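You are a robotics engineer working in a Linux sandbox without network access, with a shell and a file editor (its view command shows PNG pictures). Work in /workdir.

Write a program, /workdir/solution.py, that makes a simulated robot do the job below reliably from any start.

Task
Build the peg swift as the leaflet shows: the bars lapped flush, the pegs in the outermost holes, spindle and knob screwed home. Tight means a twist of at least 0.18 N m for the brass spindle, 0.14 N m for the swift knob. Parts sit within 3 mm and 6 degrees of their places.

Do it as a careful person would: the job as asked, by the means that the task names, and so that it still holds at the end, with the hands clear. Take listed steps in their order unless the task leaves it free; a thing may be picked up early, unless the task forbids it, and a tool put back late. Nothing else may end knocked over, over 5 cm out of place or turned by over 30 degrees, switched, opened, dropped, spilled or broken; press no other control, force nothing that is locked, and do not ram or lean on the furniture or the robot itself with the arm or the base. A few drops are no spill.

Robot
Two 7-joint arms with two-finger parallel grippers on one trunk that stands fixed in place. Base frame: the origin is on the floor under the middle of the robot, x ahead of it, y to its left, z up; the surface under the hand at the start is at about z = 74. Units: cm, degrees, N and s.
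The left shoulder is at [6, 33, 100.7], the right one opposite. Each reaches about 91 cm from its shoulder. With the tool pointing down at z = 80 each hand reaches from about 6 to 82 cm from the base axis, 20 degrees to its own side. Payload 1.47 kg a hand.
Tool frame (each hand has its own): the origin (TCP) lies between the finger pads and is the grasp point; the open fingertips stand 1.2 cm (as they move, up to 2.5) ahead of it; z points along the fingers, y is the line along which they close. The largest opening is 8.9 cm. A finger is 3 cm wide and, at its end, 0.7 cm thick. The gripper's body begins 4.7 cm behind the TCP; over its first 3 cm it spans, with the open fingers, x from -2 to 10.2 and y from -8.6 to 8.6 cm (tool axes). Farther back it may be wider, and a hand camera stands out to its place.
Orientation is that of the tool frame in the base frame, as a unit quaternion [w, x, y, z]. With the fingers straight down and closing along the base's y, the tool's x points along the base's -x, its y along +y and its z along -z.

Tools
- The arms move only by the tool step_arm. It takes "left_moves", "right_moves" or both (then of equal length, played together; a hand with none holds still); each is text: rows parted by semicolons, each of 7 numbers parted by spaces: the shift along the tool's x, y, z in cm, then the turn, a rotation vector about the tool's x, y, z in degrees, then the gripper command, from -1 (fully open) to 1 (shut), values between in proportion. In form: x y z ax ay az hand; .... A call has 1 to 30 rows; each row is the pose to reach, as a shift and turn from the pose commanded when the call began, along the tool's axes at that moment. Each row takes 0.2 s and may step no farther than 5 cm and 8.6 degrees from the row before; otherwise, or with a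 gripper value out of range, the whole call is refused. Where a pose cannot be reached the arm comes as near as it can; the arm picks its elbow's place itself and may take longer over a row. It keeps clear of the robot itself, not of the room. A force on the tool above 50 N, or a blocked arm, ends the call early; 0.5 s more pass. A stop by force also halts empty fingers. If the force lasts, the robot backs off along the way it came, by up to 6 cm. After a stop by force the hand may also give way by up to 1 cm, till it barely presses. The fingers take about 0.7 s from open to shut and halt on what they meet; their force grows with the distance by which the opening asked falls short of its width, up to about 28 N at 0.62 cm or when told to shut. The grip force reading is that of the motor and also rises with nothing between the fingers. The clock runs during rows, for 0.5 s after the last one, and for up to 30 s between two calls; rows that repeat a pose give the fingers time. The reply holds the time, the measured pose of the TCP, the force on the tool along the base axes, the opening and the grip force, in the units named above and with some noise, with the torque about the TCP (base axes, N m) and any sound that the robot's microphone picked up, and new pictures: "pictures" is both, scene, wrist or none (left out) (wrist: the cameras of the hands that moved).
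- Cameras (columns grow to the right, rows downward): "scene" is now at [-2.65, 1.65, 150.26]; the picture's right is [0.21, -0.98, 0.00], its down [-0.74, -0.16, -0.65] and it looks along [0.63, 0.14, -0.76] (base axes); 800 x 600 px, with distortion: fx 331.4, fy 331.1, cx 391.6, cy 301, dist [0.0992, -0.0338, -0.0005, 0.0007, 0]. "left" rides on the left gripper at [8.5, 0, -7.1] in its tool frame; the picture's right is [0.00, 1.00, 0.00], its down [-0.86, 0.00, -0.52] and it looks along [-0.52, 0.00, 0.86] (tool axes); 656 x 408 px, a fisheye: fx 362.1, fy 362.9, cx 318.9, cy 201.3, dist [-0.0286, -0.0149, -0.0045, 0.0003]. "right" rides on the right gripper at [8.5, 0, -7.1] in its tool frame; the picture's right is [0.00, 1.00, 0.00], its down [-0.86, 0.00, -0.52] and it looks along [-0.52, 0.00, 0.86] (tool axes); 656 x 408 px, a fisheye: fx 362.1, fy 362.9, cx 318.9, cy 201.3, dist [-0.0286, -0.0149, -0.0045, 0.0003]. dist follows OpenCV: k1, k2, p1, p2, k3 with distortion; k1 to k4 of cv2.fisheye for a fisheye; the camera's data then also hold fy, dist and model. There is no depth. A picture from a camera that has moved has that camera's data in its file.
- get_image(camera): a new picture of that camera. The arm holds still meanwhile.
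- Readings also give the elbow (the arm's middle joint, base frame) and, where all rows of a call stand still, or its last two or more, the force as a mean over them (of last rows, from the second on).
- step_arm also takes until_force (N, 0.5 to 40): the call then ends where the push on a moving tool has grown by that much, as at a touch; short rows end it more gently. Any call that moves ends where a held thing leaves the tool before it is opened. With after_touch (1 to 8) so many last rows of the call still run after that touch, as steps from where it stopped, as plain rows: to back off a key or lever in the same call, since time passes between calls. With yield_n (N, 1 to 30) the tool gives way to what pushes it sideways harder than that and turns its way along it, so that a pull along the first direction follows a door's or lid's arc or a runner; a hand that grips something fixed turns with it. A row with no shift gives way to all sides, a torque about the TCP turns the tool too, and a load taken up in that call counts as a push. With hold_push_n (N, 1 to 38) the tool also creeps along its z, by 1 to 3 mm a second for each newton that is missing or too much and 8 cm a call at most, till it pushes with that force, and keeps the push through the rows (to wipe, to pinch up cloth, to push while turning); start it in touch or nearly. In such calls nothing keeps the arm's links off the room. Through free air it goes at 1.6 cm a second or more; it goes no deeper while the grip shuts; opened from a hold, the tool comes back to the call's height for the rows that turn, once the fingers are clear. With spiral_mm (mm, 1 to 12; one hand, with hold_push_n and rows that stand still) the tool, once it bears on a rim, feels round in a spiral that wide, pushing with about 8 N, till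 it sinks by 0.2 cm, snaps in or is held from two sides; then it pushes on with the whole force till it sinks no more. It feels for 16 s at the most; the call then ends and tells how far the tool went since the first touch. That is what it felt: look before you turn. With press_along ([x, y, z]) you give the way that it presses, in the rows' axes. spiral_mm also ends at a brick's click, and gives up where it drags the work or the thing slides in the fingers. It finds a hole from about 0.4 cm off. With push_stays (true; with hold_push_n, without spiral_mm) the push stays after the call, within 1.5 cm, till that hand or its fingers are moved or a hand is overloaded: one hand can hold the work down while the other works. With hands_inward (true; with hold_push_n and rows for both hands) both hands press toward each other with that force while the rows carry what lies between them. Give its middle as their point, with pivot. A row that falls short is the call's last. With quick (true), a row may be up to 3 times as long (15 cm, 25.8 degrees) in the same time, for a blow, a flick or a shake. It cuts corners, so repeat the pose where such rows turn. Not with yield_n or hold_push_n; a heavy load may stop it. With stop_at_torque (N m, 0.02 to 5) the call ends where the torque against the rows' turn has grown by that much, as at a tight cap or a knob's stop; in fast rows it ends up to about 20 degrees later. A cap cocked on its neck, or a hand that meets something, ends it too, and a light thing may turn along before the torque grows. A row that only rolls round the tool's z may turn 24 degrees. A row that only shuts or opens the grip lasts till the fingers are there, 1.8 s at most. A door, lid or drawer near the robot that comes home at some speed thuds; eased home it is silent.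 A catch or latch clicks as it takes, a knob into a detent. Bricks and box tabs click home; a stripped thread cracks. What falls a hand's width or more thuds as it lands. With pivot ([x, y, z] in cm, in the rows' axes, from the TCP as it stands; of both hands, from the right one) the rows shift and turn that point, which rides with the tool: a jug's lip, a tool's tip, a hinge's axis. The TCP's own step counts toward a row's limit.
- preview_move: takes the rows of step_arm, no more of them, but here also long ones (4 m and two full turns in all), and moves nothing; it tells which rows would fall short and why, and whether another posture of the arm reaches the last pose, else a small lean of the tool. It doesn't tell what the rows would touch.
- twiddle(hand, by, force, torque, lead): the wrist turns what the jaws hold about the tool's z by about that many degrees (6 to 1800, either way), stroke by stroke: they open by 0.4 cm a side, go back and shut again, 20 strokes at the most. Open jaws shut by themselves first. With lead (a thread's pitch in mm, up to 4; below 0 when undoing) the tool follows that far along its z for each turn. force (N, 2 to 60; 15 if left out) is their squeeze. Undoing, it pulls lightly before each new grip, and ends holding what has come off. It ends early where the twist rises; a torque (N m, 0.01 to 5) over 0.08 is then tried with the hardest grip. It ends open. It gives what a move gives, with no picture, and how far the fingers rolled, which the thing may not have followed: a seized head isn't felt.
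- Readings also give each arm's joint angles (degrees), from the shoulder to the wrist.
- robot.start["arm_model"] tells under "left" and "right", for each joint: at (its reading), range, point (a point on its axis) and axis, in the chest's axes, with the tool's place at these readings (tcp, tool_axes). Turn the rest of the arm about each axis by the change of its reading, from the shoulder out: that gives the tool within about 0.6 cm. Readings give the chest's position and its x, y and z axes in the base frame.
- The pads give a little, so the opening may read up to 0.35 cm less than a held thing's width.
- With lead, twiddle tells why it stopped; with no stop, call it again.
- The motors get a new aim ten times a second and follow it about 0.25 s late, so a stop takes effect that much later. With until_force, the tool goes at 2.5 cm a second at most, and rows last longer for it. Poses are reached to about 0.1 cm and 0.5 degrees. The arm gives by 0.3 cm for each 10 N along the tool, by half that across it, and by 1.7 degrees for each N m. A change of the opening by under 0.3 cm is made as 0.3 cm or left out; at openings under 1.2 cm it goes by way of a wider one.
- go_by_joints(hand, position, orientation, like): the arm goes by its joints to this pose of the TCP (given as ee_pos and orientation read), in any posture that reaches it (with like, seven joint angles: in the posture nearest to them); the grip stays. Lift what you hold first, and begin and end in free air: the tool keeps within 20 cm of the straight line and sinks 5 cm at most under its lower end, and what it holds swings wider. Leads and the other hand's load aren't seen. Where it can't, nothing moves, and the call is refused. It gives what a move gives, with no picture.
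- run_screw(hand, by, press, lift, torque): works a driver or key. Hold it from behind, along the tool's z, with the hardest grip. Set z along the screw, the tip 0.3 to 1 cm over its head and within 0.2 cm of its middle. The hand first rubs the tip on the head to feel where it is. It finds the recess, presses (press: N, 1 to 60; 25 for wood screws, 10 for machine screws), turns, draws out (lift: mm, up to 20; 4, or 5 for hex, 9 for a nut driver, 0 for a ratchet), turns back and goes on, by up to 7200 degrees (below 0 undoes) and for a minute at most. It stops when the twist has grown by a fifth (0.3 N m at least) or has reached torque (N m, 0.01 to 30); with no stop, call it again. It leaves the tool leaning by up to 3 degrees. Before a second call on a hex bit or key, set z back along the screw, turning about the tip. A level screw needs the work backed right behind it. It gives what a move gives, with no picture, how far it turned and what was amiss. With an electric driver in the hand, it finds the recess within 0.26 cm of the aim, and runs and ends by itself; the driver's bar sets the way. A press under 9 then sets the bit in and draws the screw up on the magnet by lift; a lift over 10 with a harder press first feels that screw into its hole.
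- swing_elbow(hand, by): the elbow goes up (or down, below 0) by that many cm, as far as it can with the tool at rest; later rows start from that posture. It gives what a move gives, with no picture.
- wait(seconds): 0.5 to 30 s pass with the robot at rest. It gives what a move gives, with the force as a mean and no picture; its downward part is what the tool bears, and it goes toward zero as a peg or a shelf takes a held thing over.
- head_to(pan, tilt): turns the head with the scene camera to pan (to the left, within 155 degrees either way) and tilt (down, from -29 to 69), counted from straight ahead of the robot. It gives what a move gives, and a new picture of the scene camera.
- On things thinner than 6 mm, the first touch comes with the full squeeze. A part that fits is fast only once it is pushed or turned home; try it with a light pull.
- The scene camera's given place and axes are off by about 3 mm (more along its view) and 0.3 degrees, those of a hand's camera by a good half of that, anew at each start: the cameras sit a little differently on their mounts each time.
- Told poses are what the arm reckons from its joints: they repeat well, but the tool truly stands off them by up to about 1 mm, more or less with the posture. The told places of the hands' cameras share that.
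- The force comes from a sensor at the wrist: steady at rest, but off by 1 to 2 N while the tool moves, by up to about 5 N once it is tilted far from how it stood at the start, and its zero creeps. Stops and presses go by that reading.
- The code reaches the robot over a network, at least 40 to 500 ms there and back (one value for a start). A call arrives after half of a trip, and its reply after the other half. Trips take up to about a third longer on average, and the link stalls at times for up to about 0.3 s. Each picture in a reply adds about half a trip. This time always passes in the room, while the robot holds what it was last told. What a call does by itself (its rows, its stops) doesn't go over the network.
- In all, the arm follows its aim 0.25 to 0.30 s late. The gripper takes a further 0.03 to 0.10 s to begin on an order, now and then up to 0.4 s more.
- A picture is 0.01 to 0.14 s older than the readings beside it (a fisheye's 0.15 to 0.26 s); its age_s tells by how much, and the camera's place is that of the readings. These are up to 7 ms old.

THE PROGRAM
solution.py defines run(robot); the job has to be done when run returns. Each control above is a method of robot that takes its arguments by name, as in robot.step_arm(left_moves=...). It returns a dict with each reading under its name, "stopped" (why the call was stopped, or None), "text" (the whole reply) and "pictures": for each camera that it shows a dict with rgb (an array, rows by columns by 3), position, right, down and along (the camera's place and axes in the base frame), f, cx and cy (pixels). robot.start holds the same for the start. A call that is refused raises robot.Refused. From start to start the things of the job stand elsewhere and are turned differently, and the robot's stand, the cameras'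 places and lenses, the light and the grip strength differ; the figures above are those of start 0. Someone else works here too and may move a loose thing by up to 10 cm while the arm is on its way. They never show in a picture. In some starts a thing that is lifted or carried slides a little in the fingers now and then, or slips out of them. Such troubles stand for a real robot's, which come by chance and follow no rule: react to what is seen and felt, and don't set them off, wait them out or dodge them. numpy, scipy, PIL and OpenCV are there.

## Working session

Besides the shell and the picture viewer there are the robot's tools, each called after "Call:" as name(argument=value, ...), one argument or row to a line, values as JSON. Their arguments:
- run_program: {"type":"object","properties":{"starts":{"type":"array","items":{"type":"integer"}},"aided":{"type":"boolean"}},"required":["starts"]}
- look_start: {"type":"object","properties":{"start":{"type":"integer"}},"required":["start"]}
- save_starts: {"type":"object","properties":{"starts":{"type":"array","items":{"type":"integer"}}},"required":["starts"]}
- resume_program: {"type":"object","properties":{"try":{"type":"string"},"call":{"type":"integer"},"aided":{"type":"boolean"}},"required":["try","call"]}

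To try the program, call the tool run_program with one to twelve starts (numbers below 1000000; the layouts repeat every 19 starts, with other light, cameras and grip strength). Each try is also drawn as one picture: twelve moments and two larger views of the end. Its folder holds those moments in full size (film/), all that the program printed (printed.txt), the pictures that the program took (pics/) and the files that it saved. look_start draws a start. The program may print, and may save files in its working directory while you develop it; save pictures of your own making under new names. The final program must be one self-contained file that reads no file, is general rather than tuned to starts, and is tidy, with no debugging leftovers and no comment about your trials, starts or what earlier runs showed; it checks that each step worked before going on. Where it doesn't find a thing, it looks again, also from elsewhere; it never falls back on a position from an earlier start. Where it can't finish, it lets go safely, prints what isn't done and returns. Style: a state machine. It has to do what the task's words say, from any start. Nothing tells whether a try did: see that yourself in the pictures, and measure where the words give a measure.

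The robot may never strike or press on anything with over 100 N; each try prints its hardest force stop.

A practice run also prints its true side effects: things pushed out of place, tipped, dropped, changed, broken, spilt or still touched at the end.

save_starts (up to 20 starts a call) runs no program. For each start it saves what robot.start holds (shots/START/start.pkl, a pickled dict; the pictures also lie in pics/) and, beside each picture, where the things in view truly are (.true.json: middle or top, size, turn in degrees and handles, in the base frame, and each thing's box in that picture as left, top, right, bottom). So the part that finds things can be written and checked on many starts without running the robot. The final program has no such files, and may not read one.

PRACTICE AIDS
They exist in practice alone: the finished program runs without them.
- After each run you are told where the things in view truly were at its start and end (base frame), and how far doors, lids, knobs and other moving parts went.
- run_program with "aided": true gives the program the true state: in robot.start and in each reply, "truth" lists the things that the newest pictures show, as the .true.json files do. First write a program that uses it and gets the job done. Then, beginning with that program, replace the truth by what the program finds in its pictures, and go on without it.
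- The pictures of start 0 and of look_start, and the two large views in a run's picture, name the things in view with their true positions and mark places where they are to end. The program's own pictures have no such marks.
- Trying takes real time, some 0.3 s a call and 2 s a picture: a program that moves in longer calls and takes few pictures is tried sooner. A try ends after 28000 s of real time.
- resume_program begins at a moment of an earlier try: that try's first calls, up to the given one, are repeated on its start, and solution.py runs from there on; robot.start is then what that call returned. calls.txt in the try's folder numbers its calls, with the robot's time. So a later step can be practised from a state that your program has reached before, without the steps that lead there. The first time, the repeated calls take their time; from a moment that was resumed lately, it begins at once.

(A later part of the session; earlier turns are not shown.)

```bash
cd /workdir; cat dev/src/60_skills.py | sed -n 330,620p
```

```text
        finally:
            self.check_grip()

    def check_grip(self):
        if not self.load.hand.holds(self.load.thing.shape):
            raise Setback(f"the {self.load.thing.name} has slipped out")

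    def check_load(self):
        """Takes a picture and finds the load in it. Returns the picture."""
        load = self.load
        self.check_grip()
        picture = load.hand.look()
        load.held = self.sight.in_hand(picture, load.hand.pose, load.thing.shape, load.held)
        load.thing.pose = load.pose
        return picture

    def let_go(self):
        load, self.load = self.load, None
        load.thing.pose = load.pose
        load.hand.release(load.thing.shape.width + 2 * FINGER_GAPS[1])

    def set_down(self, pose):
        """Lowers the load to a resting pose on the table and lets go."""
        load = self.load
        load.hand.servo((pose @ load.held.inverse()).shifted(3 * UP))
        for force in (3.0, 6.0):
            load.hand.feel((pose.at[2] - 1 - load.pose.at[2]) * UP, 0.15, force)
            self.check_grip()
            if load.pose.at[2] < pose.at[2] + 0.4:
                self.let_go()
                load.thing.pose = pose
                return
        raise Setback(f"something lies under the {load.thing.name}")

    def hand_over(self, meeting, transfer):
        """Holds the load out for the other hand, which carries it on."""
        giver, taker, thing = self.load.hand, transfer.hand, self.load.thing
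        tool = meeting @ transfer.grasp.tool
        taker.open_to(transfer.opening)
        self.approach(taker, self.planner.standby(taker, tool))
        giver.servo(meeting @ self.load.held.inverse())
        taker.move(tool @ Pose(-5 * UP))
        taker.servo(tool)
        taker.open_to(0)
        if not taker.holds(thing.shape):
            taker.release(transfer.opening)
            raise Setback(f"the {taker.name} hand missed the {thing.name}")
        self.load = Load(taker, thing, transfer.grasp.held, [taker.pose] + transfer.route)
        giver.release(transfer.opening)
        giver.move(self.planner.standby(giver, giver.pose))
        self.park(giver)
        self.carry()
        self.check_load()

    def put_aside(self, thing):
        """Moves a loose thing to a free place from which it can be built in. Returns whether there is one."""
        if self.planner.aside(thing) is None:
            return False
        self.park(*self.hands)
        transfer = self.take(thing, self.planner.aside)
        self.check_load()
        if transfer.sequel:
            self.hand_over(transfer.goal, transfer.sequel)
        self.set_down((transfer.sequel or transfer).goal)
        return True

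    def draw_out(self, thing):
        """Presses on a thing that no hand can take and draws it off its neighbours. Returns whether there is a way."""
        if self.planner.draw_out(thing) is None:
            return False
        self.park(*self.hands)
        transfer = self.reach(thing, self.planner.draw_out)
        if not transfer.hand.feel(-4 * UP):
            raise Setback(f"the fingers missed the {thing.name}")
        transfer.hand.rub([pose.at - transfer.route[0].at for pose in transfer.route], 5)
        thing.astray = True
        return True

    def drag_swift(self, thing):
        """Drags the swift off a thing that it hems in, or back to a site that serves. Returns whether it did."""
        motion = self.planner.best_drag(thing) if self.bench.swift else None
        if motion is None:
            return False
        self.park(*self.hands)
        transfer = self.grip(self.bench.top_bars[-1], functools.partial(self.planner.drag, *motion))
        transfer.hand.follow(transfer.route)
        self.bench.move_top_bars(*motion)
        transfer.hand.release(transfer.opening)
        self.sight.locate_swift(transfer.hand.look())
        return True

    def put_back(self):
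        """Takes the load back the way it came."""
        load = self.load
        hand = load.hand
        nearest = np.argmin([np.linalg.norm(pose.at - hand.pose.at) for pose in load.route[1:]]) + 1
        hand.play(between(hand.pose, hand.pose.shifted(max(load.route[nearest].at[2] - hand.pose.at[2], 0) * UP), 1.0))
        hand.follow(load.route[nearest:0:-1])
        hand.servo(load.route[0].shifted(2 * UP))
        if not hand.feel(-3 * UP):
            raise Setback(f"nothing bears the {load.thing.name}")
        self.let_go()

    def recover(self):
        """Leaves both hands empty, and clear of the things."""
        load = self.load
        if load:
            load.thing.pose, load.thing.astray = load.pose, True
        if load and load.hand.holds(load.thing.shape):
            try:
                self.put_back()
            except Setback:
                if load.hand.holds(load.thing.shape):
                    load.hand.feel(-28 * UP, 0.4)
                load.thing.pose = load.pose
        self.load = None
        for hand in self.hands:
            if hand.asked_opening == 0:
                hand.open_to(min(hand.opening + 1.2, hand.WIDEST))
        self.park(*self.hands)

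    # -- building

    def aim(self, planned, nudge=np.zeros(3)):
        """Looks at the load and the swift, and brings the load just over its place."""
        load = self.load
        hand, thing = load.hand, load.thing
        self.sight.locate_swift(self.check_load())
        goal = self.planner.nearest_goal(thing, planned.yaw)
        place = goal.shifted((thing.entry - thing.rest) * UP + nudge) @ load.held.inverse()
        hand.move(place.shifted(UP))
        hand.servo(place, load.held.to_parent(thing.shape.box[0, 2] * UP))

    def back_off(self):
        """Lifts the load off the swift, to where the hand looked at both."""
        load = self.load
        lift = self.bench.table_z + load.thing.entry + 1.0 - load.pose.at[2]
        load.hand.move(load.hand.pose.shifted(lift * UP), step=0.5)
        load.hand.move(load.route[-1])

    def shortfall(self):
        """How far the load is above the height at which it should come to rest."""
        return self.load.pose.at[2] - self.bench.table_z - self.load.thing.rest

    def lower_in(self, planned):
        """Lowers the load into its place on the swift, till it rests there."""
        hand = self.load.hand
        for _ in range(4):
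            self.aim(planned)
            for radius in (0.15, 0.22, 0.32, None):
                touched = hand.feel(-max(self.shortfall() + 0.6, 0.3) * UP)
                self.check_grip()
                if touched and abs(self.shortfall()) < 0.3:
                    return
                if radius is None or self.shortfall() < 0:
                    break
                hand.wiggle(radius)
            self.back_off()
        raise Setback(f"the {self.load.thing.name} does not go into its place")

    def count_in(self, thing):
        """From now on the thing belongs to the swift."""
        thing.pose = self.planner.nearest_goal(thing, thing.pose.yaw)
        thing.built, thing.astray = True, False

    def looks_seated(self, hand, thing):
        """Whether a part shows at its height on the swift, from where the hand is or else from other sides."""
        for turned in (-70, 70):
            if self.sight.is_seated(hand.look(), thing):
                return True
            self.approach(hand, self.upright(hand, thing.pose.at, max(thing.points[:, 2].max() - self.bench.table_z + 4, 13), turned))
        return self.sight.is_seated(hand.look(), thing)

    def start_thread(self):
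        """Screws the load on for most of a turn and tries it with a light pull."""
        hand = self.load.hand
        hand.roll(min(hand.room_to_roll(1), 270), 4, hold_push_n=6)
        hand.play([hand.pose.shifted(0.15 * UP)] * 2)
        if not hand.feel(0.6 * UP, 0.05, force=2.0):
            raise Setback(f"the {self.load.thing.name} has not caught its thread")

    @staticmethod
    def nip_up(hand, zero, thread):
        """Turns on in small steps, pressing the swift to the table. Returns the highest twist, as a mean of two."""
        twists, lowest = [0.0], hand.pose.at[2] - 0.4
        for step in range(20):
            hand.roll(2.5, 2.5, still=3, hold_push_n=thread.push)
            twists.append(hand.reading("moment")[2] - zero)
            twist, growing = np.mean(sorted(twists)[-2:]), max(twists) in twists[-3:]
            if (twist > thread.twist + (0.11 if growing else 0.05) or (step > 4 and twist < 0.08)
                    or hand.room_to_roll(1) < -10 or hand.pose.at[2] < lowest):
                break
        return twist

    def stroke(self, hand, zero, thread):
        """Turns what the hand grips as far as the wrist allows. Returns the twist if it rose, else zero."""
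        for _ in range(3):
            if hand.room_to_roll(1) > 20:
                stopped = hand.roll(min(hand.room_to_roll(1), 135), 4.5, hold_push_n=5, stop_at_torque=0.1)
                if stopped or hand.reading("moment")[2] - zero > 0.12:
                    return self.nip_up(hand, zero, thread)
        return 0.0

    def screw_home(self, thing, thread):
        """Screws a part down, stroke by stroke, till it takes more than the needed twist.

        Too hard a push makes the fingers slip and too light a one the swift, so each further try pushes otherwise.
        """
        bench = self.bench
        hand, opening = self.nearest_hand(bench.site.at), thing.shape.width + 1.6
        hand.open_to(opening)
        self.approach(hand, self.upright(hand, bench.site.at, thread.grip_height + 4, 145))
        zero, tries = hand.steady("moment"), 0
        for _ in range(12):
            self.sight.locate_swift(hand.look())
            hand.servo(Pose(at_height(bench.site.at, bench.table_z + thread.grip_height), tool_axes(hand.pose.yaw)), tolerance=0.08)
            hand.open_to(0)
            if not hand.holds(thing.shape):
                thing.built, thing.astray = False, True
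                raise Setback(f"the fingers missed the {thing.name}")
            twist = self.stroke(hand, zero, thread._replace(push=thread.push + (0, 0, -3, 3)[tries % 4]))
            hand.release(opening)
            if twist > thread.twist + max(0.05 - 0.01 * tries, 0.02):
                break
            tries += twist > 0.1
            hand.roll(-hand.room_to_roll(-1), 20)
        else:
            raise Setback(f"the {thing.name} does not get tight")
        thing.pose = Pose(at_height(thing.pose.at, bench.table_z + thing.seat), thing.pose.axes)
        if not self.looks_seated(hand, thing):
            raise Setback(f"the {thing.name} is tight but not home")

    def astride(self, end, height):
        """The left hand's pose over the arm that points to a bearing."""
        return Pose(at_height(self.bench.site.at + 11.0 * heading(end), self.bench.table_z + height), tool_axes(end))

    def look_at_rotor(self):
        self.approach(self.left, self.astride(PEGGING_BEARING + 180, 20.0))
        picture = self.left.look()
        self.sight.locate_swift(picture)
        return picture

    def spin(self, degrees, near):
        """Turns the arms clockwise; the left hand ends holding the one that then points near a bearing."""
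        hand = self.left
        end = near + degrees + wrap(self.bench.lower_arm.pose.yaw - near - degrees, 90)
        hand.open_to(LOWER_ARM.width + 1.4)
        self.approach(hand, self.astride(end, 14.0))
        self.sight.locate_swift(hand.look())
        start = end + wrap(self.bench.lower_arm.pose.yaw - end, 90)
        hand.servo(self.astride(start, 12.0))
        if hand.feel(-3.0 * UP, 0.4, force=5.0):
            raise Setback("the fingers met the swift's arm")
        hand.follow([self.astride(start + share * (end - degrees - start), 9.0)
                     for share in np.linspace(0, 1, 2 + int(abs(degrees) / 3))])
        hand.servo(self.astride(end - degrees, 9.0))
        hand.open_to(0)
        self.bench.turn_rotor(end - degrees - start)
        if not hand.holds(LOWER_ARM):
            raise Setback("the fingers missed the swift's arm")

    def release_rotor(self):
        self.left.release(LOWER_ARM.width + 1.4)

    def lift_both(self, left_by, right_by):
        moves = [hand.rows([hand.pose.shifted(by * UP)] * 4, hand.pose) for hand, by in zip(self.hands, (left_by, right_by))]
        self.rig.call("step_arm", **moves[0], **moves[1])

    def push_peg(self):
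        """Pushes the peg down while the left hand keeps the arm level. Returns whether it went home."""
        left, right = self.hands
        level, zero = left.pose.at[2], right.steady("contact_force")
        lowered = give = force = 0.0
        for _ in range(20):
            self.lift_both(-give, -0.3 if force < 2 else -0.15)
            self.check_grip()
            lowered, give = lowered + give, left.pose.at[2] - level
            force, gap = right.reading("mean force")[2] - zero, self.shortfall() + 1.4 * give
            if force > (4 if gap > 1.0 else 17 if gap > 0.15 else 10) or gap < -0.7:
                break
        self.lift_both(lowered, 0.03 * force)
        return gap < 0.5

    def plug_in(self, planned):
        """Sets the peg in its hole; if it lands on the rim, the next tries aim a little to each side."""
        for tries in range(8):
            self.aim(planned, 0.1 * heading(60 * tries) * (tries > 1))
            if self.push_peg():
                return
            self.back_off()
        raise Setback(f"the {self.load.thing.name} does not go into its hole")
```

```bash
cd /workdir; cat dev/src/50_plan.py
```

```text
# ---------------------------------------------------------------- planning

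PEGGING_BEARING = -110.0
FINGER_GAPS = (1.0, 0.55)


@dataclasses.dataclass
class Transfer:
    """A way to take a thing and carry it to where the hand looks at its goal; a sequel takes it on from there."""

    hand: Hand
    grasp: Grasp
    opening: float
    goal: Pose = None
    route: list = None
    sequel: "Transfer" = None


class Planner:
    """Chooses the site, places to put things aside, grasps and routes."""

    def __init__(self, bench, hands):
        self.bench, self.hands = bench, hands

    @property
    def free_air(self):
        """The height above which the hands may swing about."""
        return self.bench.table_z + 25.0

    def is_clear(self, poses, opening, obstacles, margin, load=None):
        """Whether the hand, and a load given by its shape and its pose in the hand, keep a margin from obstacles."""
        fingers = finger_boxes(opening)
        tips, body = (np.concatenate([corners(box) for box in boxes]) for boxes in (fingers[:2], BODY_BOXES))
        for tool in poses:
            near = tool.to_local(obstacles[np.linalg.norm(obstacles - tool.at, axis=1) < 34])
            if (box_distance(near, fingers) < margin or box_distance(near, BODY_BOXES) < margin + 0.4
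                    or tool.to_parent(body)[:, 2].min() < self.bench.table_z + 0.8
                    or tool.to_parent(tips)[:, 2].min() < self.bench.table_z + 0.05
                    or load and box_distance(load[1].to_local(near), load[0].box[None]) < margin):
                return False
        return True

    # -- the site

    def room(self, thing, points, site):
        """How far points of a loose thing lie from the space that the swift needs before that thing is built in."""
        bench = self.bench
        x, y, z = np.moveaxis(site.to_local(points), -1, 0)
        from_feet = -crossed(LOWER_FOOT.length, LOWER_FOOT.width)(x, y)
        from_rotor = np.hypot(x, y) - ROTOR_RADIUS
        if thing in (bench.upper_arm, bench.knob) or (thing.astray and thing in bench.pegs):
            return from_rotor.min(-1) - 1.5
        return np.where(z > 5, from_rotor - 0.5, from_feet - 1.5).min(-1)

    def in_the_way(self, site, slack):
        return [thing for thing in self.bench.parts[1:]
                if thing.pose and not thing.built and self.room(thing, thing.points, site) < slack]

    def out_of_reach(self):
        """The loose parts that no hand can take in a way that serves to build them in."""
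        return [thing for thing in self.bench.parts if thing.pose and not thing.built
                and not any(self.takes(thing, np.zeros((0, 3)), False, self.hands))]

    def can_take(self, thing, *ignored):
        """Whether a hand can grip a thing and lift it out."""
        obstacles = self.bench.obstacles(thing, *ignored)
        return any(self.way_up(transfer.hand, thing.pose @ transfer.grasp.tool, 11.0, (thing.shape, transfer.grasp.held), obstacles)
                   for transfer, _ in itertools.islice(self.takes(thing, obstacles, True, self.hands), 8))

    def crowding(self, thing):
        """The loose parts that keep the hands from a thing."""
        if self.can_take(thing):
            return []
        return [part for part in self.bench.parts
                if part.pose and not part.built and part is not thing and self.can_take(thing, part)]

    def stretch(self, place):
        return max(flat_distance(place, hand.chain.shoulder) for hand in self.hands)

    def room_on_table(self, site):
        ends = np.concatenate([site.turned(quarter).to_parent(corners(LOWER_FOOT.box)) for quarter in (0, 90)])
        return self.bench.depth_on_table(ends).min()

    def leeway(self, site):
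        """How much room is to spare between the swift and the table's edge or the things that have to stay."""
        staying = [thing for thing in self.bench.known(*self.bench.parts) if not (thing.built or thing.astray)]
        return min([self.room_on_table(site) - 1.5] + [self.room(thing, thing.points, site) - 1 for thing in staying])

    def choose_site(self):
        """The pose for the lower foot, in reach of both hands, for which the fewest parts have to give way."""
        options = []
        for place in lattice(np.arange(46, 72, 1.5), np.arange(-16, 26, 1.5), (self.bench.table_z,)):
            stretch = self.stretch(place)
            for yaw in range(0, 90, 15) if stretch < 68 else ():
                site = Pose.level(place, yaw)
                spare = self.leeway(site)
                if spare > 0:
                    cost = len(self.in_the_way(site, 1.0)) + 0.06 * max(stretch - 61, 0) + 0.1 * max(3 - spare, 0)
                    options.append((cost, site))
        if not options:
            raise Setback("there is no room for the swift")
        return min(options, key=lambda option: option[0])[1]

    def site_serves(self):
        return self.stretch(self.bench.site.at) < 69 and self.leeway(self.bench.site) > -1

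    def goals(self, thing):
        """The poses, alike by symmetry, in which a thing may come to rest on the swift."""
        bench = self.bench
        place, yaws = at_height(bench.site.at, bench.table_z + thing.rest), np.arange(0, 360, 20)
        if thing in bench.pegs:
            end = min(bench.free_holes(), key=lambda hole: abs(wrap(hole - PEGGING_BEARING)))
            place = bench.hole(end)
        elif thing in bench.feet:
            yaws = bench.site.yaw + 90 * bench.feet.index(thing) + np.array([0, 180])
        elif thing in bench.arms:
            lower = bench.lower_arm.pose.yaw if bench.lower_arm.built else self.first_rotor_yaw()
            yaws = lower + 90 * bench.arms.index(thing) + np.array([0, 180])
        return [Pose.level(place, yaw) for yaw in yaws]

    def nearest_goal(self, thing, yaw):
        return min(self.goals(thing), key=lambda goal: abs(wrap(goal.yaw - yaw)))

    def is_in_place(self, thing):
        """Whether a part that is not counted as built in sits on the swift all the same."""
        pose = thing.pose
        return (self.bench.lower_foot.built and flat_distance(pose.at, self.bench.site.at) < 0.6 and pose.axes[2, 2] > 0.99
                and thing.seat - 0.4 < pose.at[2] - self.bench.table_z < thing.rest + 0.35)

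    def first_rotor_yaw(self):
        """The lower arm's yaw from which three quarter turns for the pegs leave least to turn at the end."""
        return min((PEGGING_BEARING, PEGGING_BEARING + 90), key=lambda yaw: self.left_to_turn(yaw - 270))

    def left_to_turn(self, yaw):
        """The clockwise turn that brings the lower arm from a yaw to where the leaflet shows it."""
        return (yaw - self.bench.site.yaw - 45 + 2.5) % 180 - 2.5

    def suits(self, thing, hand, tool):
        """Whether a hand can do the rest of a step from this pose on the swift."""
        if thing is self.bench.knob:
            joints = hand.chain.posture(tool)
            return tool.axes[2, 2] < -0.99 and joints is not None and hand.chain.roll_sign * joints[6] < 0
        if thing in self.bench.pegs:
            inward = -tool.axes[:, 2] @ heading(PEGGING_BEARING)
            return inward > 0.3 or (inward > -0.05 and abs(wrap(tool.yaw - PEGGING_BEARING)) < 75)
        return True

    # -- grasps and routes

    def way_down(self, hand, pose):
        """The joints in free air over a pose and the poses down to it, or None."""
        top = hand.chain.raised(pose, self.free_air)
        joints = hand.chain.posture(top)
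        return None if joints is None else (joints, between(top, pose))

    @staticmethod
    def hover(hand, tool):
        """Where the hand looks at a thing before it takes it."""
        return hand.chain.raised(tool, tool.at[2] + 8.0)

    def takes(self, thing, obstacles, any_way, hands):
        """The ways to take a thing, the best first, each with the arm's joints at the grasp."""
        grasps, options = thing.shape.grasps(thing.pose, any_way), []
        for hand, grasp in itertools.product(hands, grasps):
            tool = thing.pose @ grasp.tool
            spare = hand.chain.spare_reach(tool.shifted(2.5 * UP))
            if spare > 1.0:
                facing = abs(wrap(tool.yaw - bearing(hand.chain.shoulder - tool.at)))
                options += [(grasp.cost + 1.5 * narrow + facing / 120 + 0.2 * max(5 - spare, 0)
                             + flat_distance(tool.at, hand.chain.shoulder) / 30, Transfer(hand, grasp, thing.shape.width + 2 * gap))
                            for narrow, gap in enumerate(FINGER_GAPS)]
        for _, transfer in sorted(options, key=lambda option: option[0]):
            hand, tool = transfer.hand, thing.pose @ transfer.grasp.tool
            hover, above = self.hover(hand, tool), tool.shifted(2.5 * UP)
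            last = between(hover, above) + between(above, tool)
            if self.is_clear(last[::-1], transfer.opening, obstacles, 0.4):
                way = self.way_down(hand, hover)
                if way and self.is_clear(way[1], transfer.opening, obstacles, 1.0):
                    joints = hand.chain.follow(way[1] + last, way[0])
                    if joints is not None:
                        yield transfer, joints

    def way_up(self, hand, start, lift, load, obstacles):
        """The poses that lift a load, also off the swift's pin, or None if something is in the way."""
        lifted = start.shifted(2.5 * UP)
        poses = [lifted] + between(lifted, hand.chain.raised(start, start.at[2] + lift))
        overhead = obstacles[flat_distance(obstacles, self.bench.site.at) > 0.8]
        return poses if self.is_clear(poses, load[0].width, overhead, 0.1, load) else None

    def route(self, hand, joints, start, stops, load, obstacles):
        """The poses that carry a load from the start to the first of the stops; the arm must reach the others too."""
        onward = [pose for pair in itertools.pairwise(stops) for pose in between(*pair)]
        for winding in (0, 1, -1):
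            for lift in (6.0, 11.0, 16.0) if abs(wrap(stops[0].yaw - start.yaw) + 360 * winding) < 300 else ():
                rising = self.way_up(hand, start, max(lift, stops[0].at[2] - start.at[2]), load, obstacles)
                if rising is None:
                    break
                last = hand.chain.raised(stops[0], rising[-1].at[2])
                poses = between(rising[-1], last, winding=winding) + between(last, stops[0])
                clear = self.is_clear(rising[-1:] + poses, load[0].width, obstacles, 1.0, load)
                if (clear or lift == 6.0) and hand.chain.follow(rising + poses + onward, joints) is None:
                    break
                if clear:
                    return rising + poses
        return None

    @staticmethod
    def viewpoint(hand, thing, place):
        """Where the hand looks at its load and the swift, given its pose with the load in place."""
        ahead, aside, up = thing.shape.view
        left = heading(place.yaw + 90)
        return place.shifted(ahead * heading(place.yaw) + math.copysign(aside, left @ (hand.chain.shoulder - place.at)) * left
                             + (thing.entry - thing.rest + up) * UP)

    def complete(self, thing, transfer, joints, goals, obstacles, aside):
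        """The transfer with a goal and a route, or None. aside: the goals are places on the bare table."""
        hand, held = transfer.hand, transfer.grasp.held
        start = thing.pose @ transfer.grasp.tool
        places = [(goal @ held.inverse(), goal) for goal in goals]
        tried = 0
        for place, goal in sorted(places, key=lambda entry: abs(wrap(entry[0].yaw - bearing(hand.chain.shoulder - entry[0].at)))
                                  + 0.3 * abs(wrap(entry[0].yaw - start.yaw))):
            over = place.shifted((1.5 if aside else thing.entry - thing.rest) * UP)
            stops = [place.shifted(4 * UP) if aside else self.viewpoint(hand, thing, place), over, place]
            if (min(map(hand.chain.spare_reach, stops)) > 1.0 and (aside or self.suits(thing, hand, place))
                    and self.is_clear(stops[1:], thing.shape.width + 2 * FINGER_GAPS[1], obstacles, 0.1)):
                route = self.route(hand, joints, start, stops, (thing.shape, held), obstacles)
                if route:
                    return dataclasses.replace(transfer, goal=goal, route=route)
                tried += 1
                if tried == 10:
                    break
        return None

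    def to_swift(self, thing, ignored=()):
        """A transfer that builds a thing in, or None. Pegs are for the right hand, on its own side of the swift."""
        obstacles, goals, hands = self.bench.obstacles(thing, *ignored), self.goals(thing), self.hands
        if thing in self.bench.pegs:
            hands = self.hands[1:] if thing.pose.at[1] < self.bench.site.at[1] - 6 else []
        for transfer, joints in itertools.islice(self.takes(thing, obstacles, False, hands), 10):
            transfer = self.complete(thing, transfer, joints, goals, obstacles, aside=False)
            if transfer:
                return transfer
        return None

    # -- making room

    def free_places(self, thing, rest, hands):
        """Resting poses clear of the swift and of all else, the handiest first and then ever more unlike ones."""
        bench, shape, options = self.bench, thing.shape, []
        others = spatial.KDTree(bench.obstacles(thing)[:, :2])
        places = lattice(np.arange(42, 82, 2.0), np.arange(-58, 66, 2.0), (bench.table_z,))
        stretch = np.min([flat_distance(places, hand.chain.shoulder) for hand in hands], 0)
        roaming = 2.0 if abs(rest.axes[2, 2]) > 0.9 else 6.0
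        for turned in (0,) if shape.is_round(rest) else range(-165, 181, 15):
            pose = rest.turned(thing.pose.yaw + turned, ORIGIN.at)
            points = places[:, None] + pose.to_parent(shape.skin[::len(shape.skin) // 200 * 10 + 3])
            gaps = others.query(points[..., :2], distance_upper_bound=8)[0].min(1).clip(max=7)
            free = (gaps > 3.5) & (bench.depth_on_table(points).min(1) > roaming) & (self.room(thing, points, bench.site) > 2.5)
            costs = flat_distance(places, thing.pose.at) + abs(turned) / 8 + 3 * (stretch - 60).clip(0) - 2 * gaps
            options += [(cost, pose.shifted(place)) for cost, place in zip(costs[free], places[free])]
        offered = []
        for _, pose in sorted(options, key=lambda option: option[0]):
            if all(flat_distance(pose.at, other.at) + abs(wrap(pose.yaw - other.yaw)) / 4 > 7 + len(offered) / 3
                   for other in offered):
                offered.append(pose)
                yield pose

    def is_handy(self, thing, pose):
        """Whether a thing could be built in from a pose once the site is cleared or, if it is upset, be righted."""
        bench = self.bench
        ignored = self.in_the_way(bench.site, 1.0) + [bar for bar in bench.feet[:1] if not bar.built]
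        with bench.supposing():
            thing.pose = pose
            if thing.shape.is_upset(pose):
                return any(joints[5] > 35 for _, joints in self.takes(thing, bench.obstacles(thing), False, self.hands))
            return self.to_swift(thing, ignored=ignored) is not None

    def aside(self, thing):
        """A transfer that gets a thing to a free place that is handy, or None."""
        takes = list(itertools.islice(self.takes(thing, self.bench.obstacles(thing), True, self.hands), 8))
        if isinstance(thing.shape, Bar) and thing.pose.axes[2, 2] < -0.6:
            return next(filter(None, (self.handover(thing, *take, yaw) for take in takes for yaw in range(45, 360, 90))), None)
        return self.to_free_place(thing, takes)

    def to_free_place(self, thing, takes):
        obstacles = self.bench.obstacles(thing)
        for rest in thing.shape.rests if takes else ():
            for pose in itertools.islice(self.free_places(thing, rest, {transfer.hand for transfer, _ in takes}), 40):
                handy = all(self.is_handy(thing, pose.turned(turned).shifted(0.7 * AHEAD)) for turned in (-5, 5))
                for transfer, joints in takes if handy else ():
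                    goals = thing.shape.releases(pose, transfer.grasp.held)
                    transfer = self.complete(thing, transfer, joints, goals, obstacles, aside=True)
                    if transfer:
                        return transfer
        return None

    @staticmethod
    def standby(hand, tool):
        """Where a hand is out of the other's way before and after a handover."""
        return tool.shifted(math.copysign(26, hand.chain.shoulder[1]) * LEFT + 5 * UP)

    def handover(self, bar, transfer, joints, yaw):
        """The transfer of a bar on its back to free air, where the other hand takes it by its faces, or None."""
        shape, held = bar.shape, transfer.grasp.held
        taker, = (hand for hand in self.hands if hand is not transfer.hand)
        lean = turn(AHEAD, math.copysign(45, taker.chain.shoulder[1] * heading(yaw)[0]))
        meeting = Pose(at_height((48, 0), self.free_air), turn(UP, yaw) @ lean) @ shape.on_back
        tool = (meeting @ held.inverse()).turned(180, meeting.to_parent(shape.box.mean(0))) @ Pose(-1.1 * UP)
        standby = self.standby(taker, tool)
        way = self.way_down(taker, standby) if held.at[0] > 4 else None
        posture = way and taker.chain.follow(way[1] + between(standby, tool), way[0])
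        if posture is None:
            return None
        transfer = self.complete(bar, transfer, joints, [meeting], self.bench.obstacles(bar), aside=True)
        with self.bench.supposing():
            bar.pose = meeting
            sequel = transfer and self.to_free_place(bar, [(Transfer(taker, Grasp.of(meeting, tool, 0), transfer.opening), posture)])
        return sequel and dataclasses.replace(transfer, sequel=sequel)

    def ways_out(self, thing):
        """The bearings on which a thing soonest gets away from all else and stays on the table."""
        others = spatial.KDTree(self.bench.obstacles(thing))

        def room(way):
            path = thing.points + np.array([1, 2, 4])[:, None, None] * heading(way)
            return np.minimum(others.query(path)[0], self.bench.depth_on_table(path)).min(1).sum()

        return sorted(range(0, 360, 15), key=room, reverse=True)[:5]

    def draw_out(self, thing):
        """A transfer in which the shut fingertips bear on a thing and slide or roll it along, or None."""
        obstacles, points = self.bench.obstacles(thing), thing.points
        top = at_height(points[points[:, 2] > points[:, 2].max() - 0.4].mean(0), points[:, 2].max())
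        hands = sorted(self.hands, key=lambda hand: flat_distance(hand.chain.shoulder, top))
        for tilt, turned, way, hand in itertools.product(STEEP_AND_SLANTING, (180, 0, 150, 210, 30, -30),
                                                         self.ways_out(thing), hands):
            tool = Pose(top - heading(way), tool_axes(way + turned, tilt)) @ Pose(-1.5 * np.sign(tilt) * AHEAD - fingertip(0) * UP)
            route = [tool] + between(tool, tool.shifted(4.5 * heading(way)), 0.25)
            hover = self.hover(hand, tool)
            down = self.way_down(hand, hover)
            poses = down and down[1] + between(hover, tool) + route
            if poses and self.is_clear(poses, 0, obstacles, 0.3) and hand.chain.follow(poses, down[0]) is not None:
                return Transfer(hand, Grasp.of(thing.pose, tool, 0), 0, route=route)
        return None

    def drag(self, shift, degrees, bar):
        """A transfer that shifts and turns a topmost bar of the swift, or None."""
        bench = self.bench
        shares = spaced(0, 1, 1 / max(np.linalg.norm(shift) / 0.6, abs(degrees) / 3))[1:]
        for transfer, joints in itertools.islice(self.takes(bar, bench.obstacles(bar), True, self.hands), 10):
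            tool = bar.pose @ transfer.grasp.tool
            route = [tool.turned(share * degrees, bench.site.at).shifted(share * shift) for share in shares]
            if (abs(tool.axes[2, 1]) < 0.05 and self.is_clear(route, transfer.opening, bench.obstacles(*bench.swift), 0.3)
                    and transfer.hand.chain.follow(route, joints) is not None):
                return dataclasses.replace(transfer, route=route)
        return None

    def slides_clear(self, shift, degrees, *pushed):
        """Whether the swift can be dragged without coming closer to loose things than it should, or than it is."""
        bench = self.bench
        others, gaps = spatial.KDTree(bench.obstacles(*bench.swift, *pushed)), []
        for share in np.linspace(0, 1, 14) ** 1.5:
            with bench.supposing():
                bench.move_top_bars(share * shift, share * degrees)
                gaps.append(others.query(np.concatenate([part.points for part in bench.swift]), distance_upper_bound=3)[0].min())
            if gaps[-1] < min(gaps[0], 1.2) - 0.15:
                return False
        return gaps[-1] > 2

    def frees(self, thing, shift, degrees):
        with self.bench.supposing():
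            self.bench.move_top_bars(shift, degrees)
            return self.can_take(thing)

    def drags(self):
        """Shifts and turns that leave the swift on the table: the least first, but first all to sites that serve."""
        bench, options = self.bench, []
        for shift, degrees in itertools.product(lattice(*[np.arange(-15, 16, 2.5)] * 2, (0,)), (0, -20, 20, -40, 40)):
            with bench.supposing():
                bench.move_top_bars(shift, degrees)
                if self.room_on_table(bench.site) > 0:
                    options.append((np.linalg.norm(shift) + abs(degrees) / 10 + 30 * (not self.site_serves()), shift, degrees))
        return [motion for _, *motion in sorted(options, key=lambda option: option[0])]

    def best_drag(self, thing):
        """The shift and turn of the swift that lets a hand at a thing or brings it to a better site, or None.

        Where the swift has no room to give way, it first pushes the thing toward where there is more.
        """
        hemmed_in = not self.can_take(thing)
        if not (self.can_take(thing, *self.bench.swift) if hemmed_in else not self.site_serves()):
            return None
        drags = self.drags()
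        useful = itertools.takewhile(lambda drag: hemmed_in or drag[0].any() or drag[1], drags)
        for shift, degrees in itertools.islice((drag for drag in useful if self.slides_clear(*drag)), 60):
            if (all(self.frees(thing, shift + 0.7 * heading(way), degrees) for way in (0, 120, 240))
                    and self.drag(shift, degrees, self.bench.top_bars[-1])):
                return shift, degrees
        toward = 12 * heading(bearing(thing.pose.at - self.bench.site.at))
        pushes = sorted(drags, key=lambda drag: flat_distance(drag[0], toward))[:40] if hemmed_in else ()
        return next((drag for drag in pushes if self.slides_clear(*drag, thing) and self.drag(*drag, self.bench.top_bars[-1])), None)
```

```bash
cd /workdir; cat dev/src/10_geom.py dev/src/20_picture.py dev/src/25_fit.py
```

```text
# ---------------------------------------------------------------- geometry

AHEAD, LEFT, UP = np.eye(3)
TOOL_DOWN = np.diag([-1.0, 1.0, -1.0])


def turn(axis, degrees):
    """Rotation matrix about a unit axis."""
    x, y, z = axis
    cross = np.array([[0, -z, y], [z, 0, -x], [-y, x, 0]])
    angle = math.radians(degrees)
    return np.eye(3) + math.sin(angle) * cross + (1 - math.cos(angle)) * cross @ cross


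def rotvec(matrix):
    return Rotation.from_matrix(matrix).as_rotvec(degrees=True)


def from_rotvec(vector):
    return Rotation.from_rotvec(vector, degrees=True).as_matrix()


def tool_axes(yaw, tilt=0.0):
    """Axes of a tool whose camera looks toward the heading yaw; a tilt swings the fingers that way."""
    return turn(UP, yaw) @ turn(LEFT, -tilt) @ TOOL_DOWN


def heading(degrees):
    return np.array([math.cos(math.radians(degrees)), math.sin(math.radians(degrees)), 0.0])


def bearing(vector):
    return math.degrees(math.atan2(vector[1], vector[0]))


def wrap(angle, period=360.0):
    return (angle + period / 2) % period - period / 2


def unit(vector):
    return vector / np.linalg.norm(vector, axis=-1, keepdims=True)


def at_height(point, z):
    return np.array([point[0], point[1], z], float)


def flat_distance(a, b):
    return np.linalg.norm((np.asarray(a) - b)[..., :2], axis=-1)


def lattice(xs, ys, zs):
    """All combinations of the given coordinates."""
    return np.stack(np.meshgrid(xs, ys, zs, indexing="ij"), -1).reshape(-1, 3).astype(float)


def spaced(low, high, spacing):
    return np.linspace(low, high, math.ceil((high - low) / spacing) + 1)


class Pose(typing.NamedTuple):
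    """An origin and three axes (the columns) in some parent frame."""

    at: np.ndarray
    axes: np.ndarray = np.eye(3)

    @classmethod
    def level(cls, at, yaw):
        return cls(np.array(at, float), turn(UP, yaw))

    @property
    def yaw(self):
        return bearing(self.axes[:, 1]) - 90 if abs(self.axes[2, 1]) < 0.9 else bearing(self.axes[:, 0])

    def __matmul__(self, other):
        return Pose(self.to_parent(other.at), self.axes @ other.axes)

    def inverse(self):
        return Pose(-self.at @ self.axes, self.axes.T)

    def to_parent(self, points):
        return points @ self.axes.T + self.at

    def to_local(self, points):
        return (points - self.at) @ self.axes

    def shifted(self, shift):
        return Pose(self.at + shift, self.axes)

    def rotated(self, rotation, centre):
        return Pose(centre + rotation @ (self.at - centre), rotation @ self.axes)

    def turned(self, degrees, centre=None):
        """Turned about the vertical through the centre, by default its own origin."""
        return self.rotated(turn(UP, degrees), self.at if centre is None else centre)


ORIGIN = Pose(np.zeros(3))


def between(start, end, step=3.0, swing=7.0, winding=0):
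    """Poses from start (left out) to end, at most step cm and swing degrees apart.

    winding adds whole turns about the vertical.
    """
    yaw = wrap(end.yaw - start.yaw) + 360 * winding
    lean = rotvec(turn(UP, -yaw) @ end.axes @ start.axes.T)
    count = math.ceil(max(np.linalg.norm(end.at - start.at) / step, np.linalg.norm(lean + yaw * UP) / swing, 1))
    return [Pose(start.at + share * (end.at - start.at), turn(UP, share * yaw) @ from_rotvec(share * lean) @ start.axes)
            for share in np.arange(1, count + 1) / count]


def box_distance(points, boxes):
    """The least distance from any of the points to any of the boxes, each given by two opposite corners."""
    if not len(points):
        return math.inf
    gaps = np.maximum(np.maximum(boxes[:, 0] - points[:, None], points[:, None] - boxes[:, 1]), 0)
    return math.sqrt((gaps * gaps).sum(2).min())


def corners(box):
    return lattice(*np.transpose(box))


# ---------------------------------------------------------------- the robot's build

def fingertip(opening):
    """How far the fingertips stand ahead of the TCP; they swing forward as they shut."""
    return math.sqrt(5.5 ** 2 - ((opening - 1.7) / 2) ** 2) - 3.0


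def finger_boxes(opening):
    """Boxes round the fingers and their links, in the tool frame."""
    tip, half = fingertip(opening), opening / 2
    return np.array([np.sort([(-1.55, side * half, tip - back), (1.55, side * (half + thick), tip - front)], 0)
                     for thick, front, back in ((0.8, 0, 2.5), (1.5, 2.0, 5), (2.4, 4.0, 7)) for side in (1, -1)])


BODY_BOXES = np.array([[(-2.0, -8.6, -7.7), (10.6, 8.6, -4.7)],
                       [(-4.5, -8.6, -15.0), (11.0, 8.6, -7.7)],
                       [(-6.5, -6.5, -30.0), (6.5, 6.5, -15.0)]])


class Chain:
    """Kinematics of one arm, from the robot's own arm model."""

    def __init__(self, model, chest):
        self.rest = np.array(model["at"], float)
        self.limits = np.array(model["range"], float)
        self.points = chest.to_parent(np.array(model["point"], float))
        self.axes = unit(np.array(model["axis"], float) @ chest.axes.T)
        self.tool = chest @ Pose(np.array(model["tcp"], float), np.array(model["tool_axes"], float).T)
        self.shoulder, elbow, wrist = self.points[[0, 3, 4]]
        self.span = np.linalg.norm(elbow - self.shoulder) + np.linalg.norm(wrist - elbow)
        self.wrist = self.tool.to_local(wrist)
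        self.roll_sign = np.sign(self.axes[6] @ self.tool.axes[:, 2])

    def forward(self, joints):
        """The tool's pose, a point on each joint's axis, and those axes."""
        spin, shift = np.eye(3), np.zeros(3)
        points, axes = np.empty((7, 3)), np.empty((7, 3))
        for i in range(7):
            points[i] = spin @ self.points[i] + shift
            axes[i] = spin @ self.axes[i]
            spin = spin @ turn(self.axes[i], joints[i] - self.rest[i])
            shift = points[i] - spin @ self.points[i]
        return Pose(shift, spin) @ self.tool, points, axes

    def solve(self, pose, seed):
        """The joints nearest to the seed that reach a pose well inside their limits, or None."""
        joints = np.array(seed, float)
        for _ in range(15):
            tool, points, axes = self.forward(joints)
            twist = pose.axes @ tool.axes.T
            miss = np.r_[pose.at - tool.at, 10 * (twist - twist.T)[(2, 0, 1), (1, 2, 0)]]
            if np.abs(miss).max() < 0.1:
                at_ease = ((joints > self.limits[:, 0] + 8).all() and (joints < self.limits[:, 1] - 8).all()
                           and np.linalg.norm(points[4] - self.shoulder) < self.span - 0.7
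                           and points[3, 2] > self.shoulder[2] + 2)
                return joints if at_ease else None
            jacobian = np.vstack([np.cross(axes, tool.at - points).T, 20 * axes.T])
            step = np.degrees(jacobian.T @ np.linalg.solve(jacobian @ jacobian.T + 0.3 * np.eye(6), miss))
            joints += step * min(1.0, 20 / np.abs(step).max())
        return None

    def spare_reach(self, pose):
        """About how much farther the wrist could be from the shoulder than at this pose."""
        x, y, z = pose.to_local(self.shoulder)
        return self.span - math.hypot(math.hypot(x, y) - math.hypot(*self.wrist[:2]), z - self.wrist[2])

    def raised(self, pose, z):
        """The pose lifted to at least a height, and drawn toward the shoulder as far as the reach demands."""
        pose = Pose(at_height(pose.at, max(z, pose.at[2])), pose.axes)
        return pose.shifted(max(0.0, 2.0 - self.spare_reach(pose)) * heading(bearing(self.shoulder - pose.at)))

    def posture(self, pose):
        """The elbow-up joints for a pose, or None."""
        if self.spare_reach(pose) < 0:
            return None
        outward = bearing(pose.to_parent(self.wrist[2] * UP) - self.shoulder)
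        seed = np.array([outward * self.axes[0, 2], 25, 0, 95, 0, 60, 0])
        seed[6] = self.roll_sign * wrap(self.forward(seed)[0].yaw - pose.yaw)
        return self.solve(pose, seed)

    def follow(self, poses, joints):
        """The joints in which the arm ends a run through the poses, or None if it can't follow them."""
        for pose in poses:
            reached = self.solve(pose, joints)
            if reached is None or np.abs(reached - joints).max() > 25:
                return None
            joints = reached
        return joints


# ---------------------------------------------------------------- pictures

class Picture:
    """One camera picture with its lens and its place."""

    def __init__(self, data):
        self.rgb = cv2.GaussianBlur(np.asarray(data["rgb"], np.float32), (0, 0), 0.6)
        self.fisheye = data.get("model") == "fisheye"
        self.focal = np.array([data["f"], data.get("fy", data["f"])], float)
        self.centre = np.array([data["cx"], data["cy"]], float)
        self.dist = np.array(data.get("dist", np.zeros(5)), float)
        self.told = Pose(np.array(data["position"], float), np.array([data["right"], data["down"], data["along"]]).T)
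        self.camera = self.told
        self.clear = np.pad(np.ones(np.subtract(self.rgb.shape[:2], 4), np.float32), 2)
        if self.fisheye:
            rows, columns = np.indices(self.clear.shape)
            self.clear[np.hypot(columns - self.centre[0], rows - self.centre[1]) > 0.97 * self.focal[0]] = 0

    def remount(self, mount):
        """Corrects the told place and axes by a shift and a rotation vector in the camera's own frame."""
        self.camera = self.told @ Pose(mount[:3], from_rotvec(mount[3:]))

    def project(self, points):
        local, k = self.camera.to_local(points), self.dist
        if self.fisheye:
            radius = np.hypot(local[..., 0], local[..., 1]) + 1e-12
            angle = np.minimum(np.arctan2(radius, local[..., 2]), 1.4)
            a2 = angle ** 2
            scale = angle * (1 + a2 * (k[0] + a2 * (k[1] + a2 * (k[2] + a2 * k[3])))) / radius
            return local[..., :2] * scale[..., None] * self.focal + self.centre
        depth = np.maximum(local[..., 2], 1.0)
        a, b = local[..., 0] / depth, local[..., 1] / depth
        r2 = np.minimum(a * a + b * b, 2.6)
        scale = 1 + r2 * (k[0] + r2 * (k[1] + r2 * k[4]))
        u = a * scale + 2 * k[2] * a * b + k[3] * (r2 + 2 * a * a)
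        v = b * scale + k[2] * (r2 + 2 * b * b) + 2 * k[3] * a * b
        return np.stack([u, v], -1) * self.focal + self.centre

    def sample(self, pixels, image=None):
        """Bilinear colours at an array of pixels of any shape."""
        image = self.rgb if image is None else image
        flat = np.asarray(pixels, np.float32).reshape(-1, 2)
        padded = np.zeros((len(flat) // 1024 + 1, 1024, 2), np.float32)
        padded.reshape(-1, 2)[:len(flat)] = flat
        values = cv2.remap(image, padded, None, cv2.INTER_LINEAR, borderMode=cv2.BORDER_REPLICATE)
        return values.reshape(padded.size // 2, -1)[:len(flat)].reshape(pixels.shape[:-1] + image.shape[2:])

    def shows(self, pixels):
        return self.sample(pixels, self.clear) > 0.99

    def without(self, solids):
        """The picture with solids masked out; each is given by points on its surface, in order along it."""
        masked = copy.copy(self)
        masked.clear = self.clear.copy()
        for points in solids:
            for first in range(0, len(points), 30):
                hull = cv2.convexHull(self.project(points[first:first + 44]).round().astype(np.int32))
                cv2.fillConvexPoly(masked.clear, hull, 0)
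                cv2.polylines(masked.clear, [hull], True, 0, 7)
        return masked


# ---------------------------------------------------------------- fitting outlines to pictures
# An outline is an array of edge samples. Each has four rows: its point, the edge's direction, the direction
# out of the part, and the colour weights under which the part is brighter than what adjoins it.

WOODIER = (0.7, 0.0, -0.7)
BRIGHTER = (0.6, 0.4, 0.0)
WARMER = (0.9, 0.0, -0.4)
DARKER = (0.0, -0.4, -0.6)
YELLOWER = (0.2, 0.55, -0.85)
REDDER = (0.7, -0.6, -0.4)
ANY_CHANGE = (0.0, 0.0, 0.0)


def edge_samples(points, directions, outward, contrast):
    return np.stack(np.broadcast_arrays(points, directions, outward, contrast), 1).astype(float)


def straight_edge(start, end, outward, contrast, spacing=0.3):
    start, end = np.array(start, float), np.array(end, float)
    count = max(2, round(np.linalg.norm(end - start) / spacing))
    points = start + (np.arange(count)[:, None] + 0.5) / count * (end - start)
    return edge_samples(points, unit(end - start), outward, contrast)


def round_edge(centre, radius, contrast, count, hole=False):
    angles = np.linspace(0, 2 * np.pi, count, endpoint=False)
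    radial = np.stack([np.cos(angles), np.sin(angles), 0 * angles], 1)
    return edge_samples(centre + radius * radial, np.cross(UP, radial), -radial if hole else radial, contrast)


def arc_toward(eye, rim, low=-1.0, high=1.0):
    """The part of a rim round z where the cosine of the angle to the eye's bearing lies between low and high."""
    cosine = rim[:, 2] @ heading(bearing(eye))
    return rim[(cosine >= low) & (cosine <= high)]


def flanks(eye, lower, upper, contrast):
    """The two silhouette lines of a cone round z between two (radius, height) pairs."""
    (r0, z0), (r1, z1) = lower, upper
    cosine = (r0 + (r1 - r0) / (z1 - z0) * (eye[2] - z0)) / max(math.hypot(eye[0], eye[1]), 1e-6)
    if abs(cosine) >= 1:
        return np.zeros((0, 4, 3))
    radials = [heading(bearing(eye) + side * math.degrees(math.acos(cosine))) for side in (1, -1)]
    return np.concatenate([straight_edge(r0 * r + z0 * UP, r1 * r + z1 * UP, r, contrast, 0.2) for r in radials])


def silhouette(eye, profile, contrast):
    """The outline of a convex solid turned round z from (radius, height) pairs."""
    pairs = list(itertools.pairwise(profile))
    parts = [flanks(eye, lower, upper, contrast) for lower, upper in pairs if upper[1] - lower[1] > 0.4]
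    slopes = [None] + [(r1 - r0) / (z1 - z0) for (r0, z0), (r1, z1) in pairs] + [None]
    for (radius, z), below, above in zip(profile, slopes, slopes[1:]):
        rim = round_edge(z * UP, radius, contrast, max(16, round(30 * radius)))
        facing = [((eye - rim[:, 0]) * (cap * UP if slope is None else rim[:, 2] - slope * UP)).sum(1) > 0
                  for slope, cap in ((below, -1), (above, 1))]
        rim[:, 2] = unit(rim[:, 0] - (profile[0][1] + profile[-1][1]) / 2 * UP)
        parts.append(rim[facing[0] != facing[1]])
    return np.concatenate(parts)


def block_outline(eye, box, contrast):
    """The outline of a box given by two opposite corners, stopping short of its corners."""
    middle, half, parts = box.mean(0), (box[1] - box[0]) / 2, []
    for axis, *signs in itertools.product(range(3), (1, -1), (1, -1)):
        along, *normals = np.roll(np.eye(3), -axis, 0) * np.c_[[1, *signs]]
        if sum((eye - middle - normal * half) @ normal > 0 for normal in normals) == 1:
            centre, reach = middle + sum(normals) * half, along * (half - 0.3)
            parts.append(straight_edge(centre - reach, centre + reach, sum(normals), contrast, 0.2 if axis else 0.3))
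    return np.concatenate(parts)


def unhidden(eye, samples, profile):
    """The samples whose lines of sight just miss a solid turned round z."""
    rays = samples[:, 0] + np.linspace(-10, 10, 101)[:, None, None] * unit(samples[:, 0] - eye)
    radii, heights = np.transpose(profile)
    depth = np.interp(rays[..., 2], heights, radii, 0, 0) - np.hypot(rays[..., 0], rays[..., 1])
    return samples[depth.max(0) < 0.03]


def placed(outline, pose, eye):
    """The samples that outline(eye) gives for a part at the pose, in the pose's parent frame."""
    samples = outline(pose.to_local(eye))
    samples[:, :3] = samples[:, :3] @ pose.axes.T
    samples[:, 0] += pose.at
    return samples


def edge_strength(change, contrast):
    return np.where(contrast.any(-1), (change * contrast).sum(-1), 0.5 * np.linalg.norm(change, axis=-1))


def search(pictures, outline, poses, shifts, gap, most=130):
    """Of the poses, each under all shifts, the one whose outline shows best; it is probed gap cm to both sides."""
    def scores_in(picture, pose):
        samples = placed(outline, pose, picture.camera.at)
        samples = samples[::1 + len(samples) // most]
        across = unit(np.cross(samples[:, 1], samples[:, 0] - picture.camera.at))
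        across *= gap * np.sign((across * samples[:, 2]).sum(1, keepdims=True))
        inside, outside = (picture.project(samples[:, 0] + side * across + shifts[:, None]) for side in (-1, 1))
        strength = edge_strength(picture.sample(inside) - picture.sample(outside), samples[:, 3])
        return (np.tanh(strength / 25) * picture.shows((inside + outside) / 2)).mean(1)

    best, found = -math.inf, None
    for pose in poses:
        scores = sum(scores_in(picture, pose) for picture in pictures)
        if scores.max() > best:
            best, found = scores.max(), pose.shifted(shifts[scores.argmax()])
    return found


def find_edges(picture, samples, reach):
    """Looks up to reach pixels to both sides of each sample for its edge.

    Returns the number of samples in view and, for those with a plain edge, their points, the pixels found and
    the normals in the picture.
    """
    pixels = picture.project(samples[:, 0])
    along = unit(picture.project(samples[:, 0] + 0.01 * samples[:, 1]) - pixels + 1e-9)
    normal = along[:, ::-1] * (1, -1)
    outward = picture.project(samples[:, 0] + 0.01 * samples[:, 2]) - pixels
    normal *= np.where((normal * outward).sum(1) < 0, -1, 1)[:, None]
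    seen = picture.shows(pixels + 2 * normal) & picture.shows(pixels - 2 * normal)
    samples, pixels, along, normal = samples[seen], pixels[seen], along[seen], normal[seen]
    if not len(samples):
        return 0, samples[:, 0], pixels, normal
    offsets = np.arange(-reach - 1.5, reach + 1.6, 0.5)
    comb = pixels[:, None] + offsets[:, None] * normal[:, None]
    colours = sum(picture.sample(comb + shift * along[:, None]) for shift in (-1, 0, 1)) / 3
    drop = edge_strength(colours[:, :-4] - colours[:, 4:], samples[:, None, 3]) * picture.shows(comb[:, 2:-2])
    offsets, rows = offsets[2:-2], np.arange(len(drop))
    best = 1 + np.argmax((drop * (1 - 0.3 * (offsets / reach) ** 2))[:, 1:-1], 1)
    before, peak, after = drop[rows, best - 1], drop[rows, best], drop[rows, best + 1]
    offset = offsets[best] + np.clip(0.25 * (after - before) / np.maximum(2 * peak - before - after, 1e-6), -0.5, 0.5)
    plain = (peak > max(3.0, 0.25 * np.median(peak))) & (np.abs(offset) < reach + 0.4)
    return len(samples), samples[plain, 0], (pixels + offset[:, None] * normal)[plain], normal[plain]


def fit(pictures, outline, posed, spread, reaches=(8, 4, 2, 2)):
    """Adjusts parameters, from zero and by about their spread, till a part's outline lies on the pictures' edges.

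    posed(parameters) gives the part's pose. Returns the parameters and the share of the samples in view that
    lie on an edge.
    """
    spread = np.array(spread, float)
    parameters, share = np.zeros(len(spread)), 0.0
    for reach in reaches:
        start = posed(parameters)
        edges = [find_edges(picture, placed(outline, start, picture.camera.at), reach) for picture in pictures]
        if sum(len(found[1]) for found in edges) < 10:
            return parameters, 0.0

        def misses(values):
            motion = posed(values) @ start.inverse()
            return np.concatenate([((picture.project(motion.to_parent(points)) - pixels) * normals).sum(1)
                                   for picture, (_, points, pixels, normals) in zip(pictures, edges)])

        def costs(values):
            miss, scale = misses(values), 0.25 * reach
            return np.r_[np.sign(miss) * scale * np.sqrt(np.log1p((miss / scale) ** 2)), 0.5 * values / spread]

        parameters = optimize.least_squares(costs, parameters, x_scale=spread, max_nfev=15, ftol=1e-4).x
        share = (np.abs(misses(parameters)) < 1.0).sum() / sum(found[0] for found in edges)
    return parameters, share
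```

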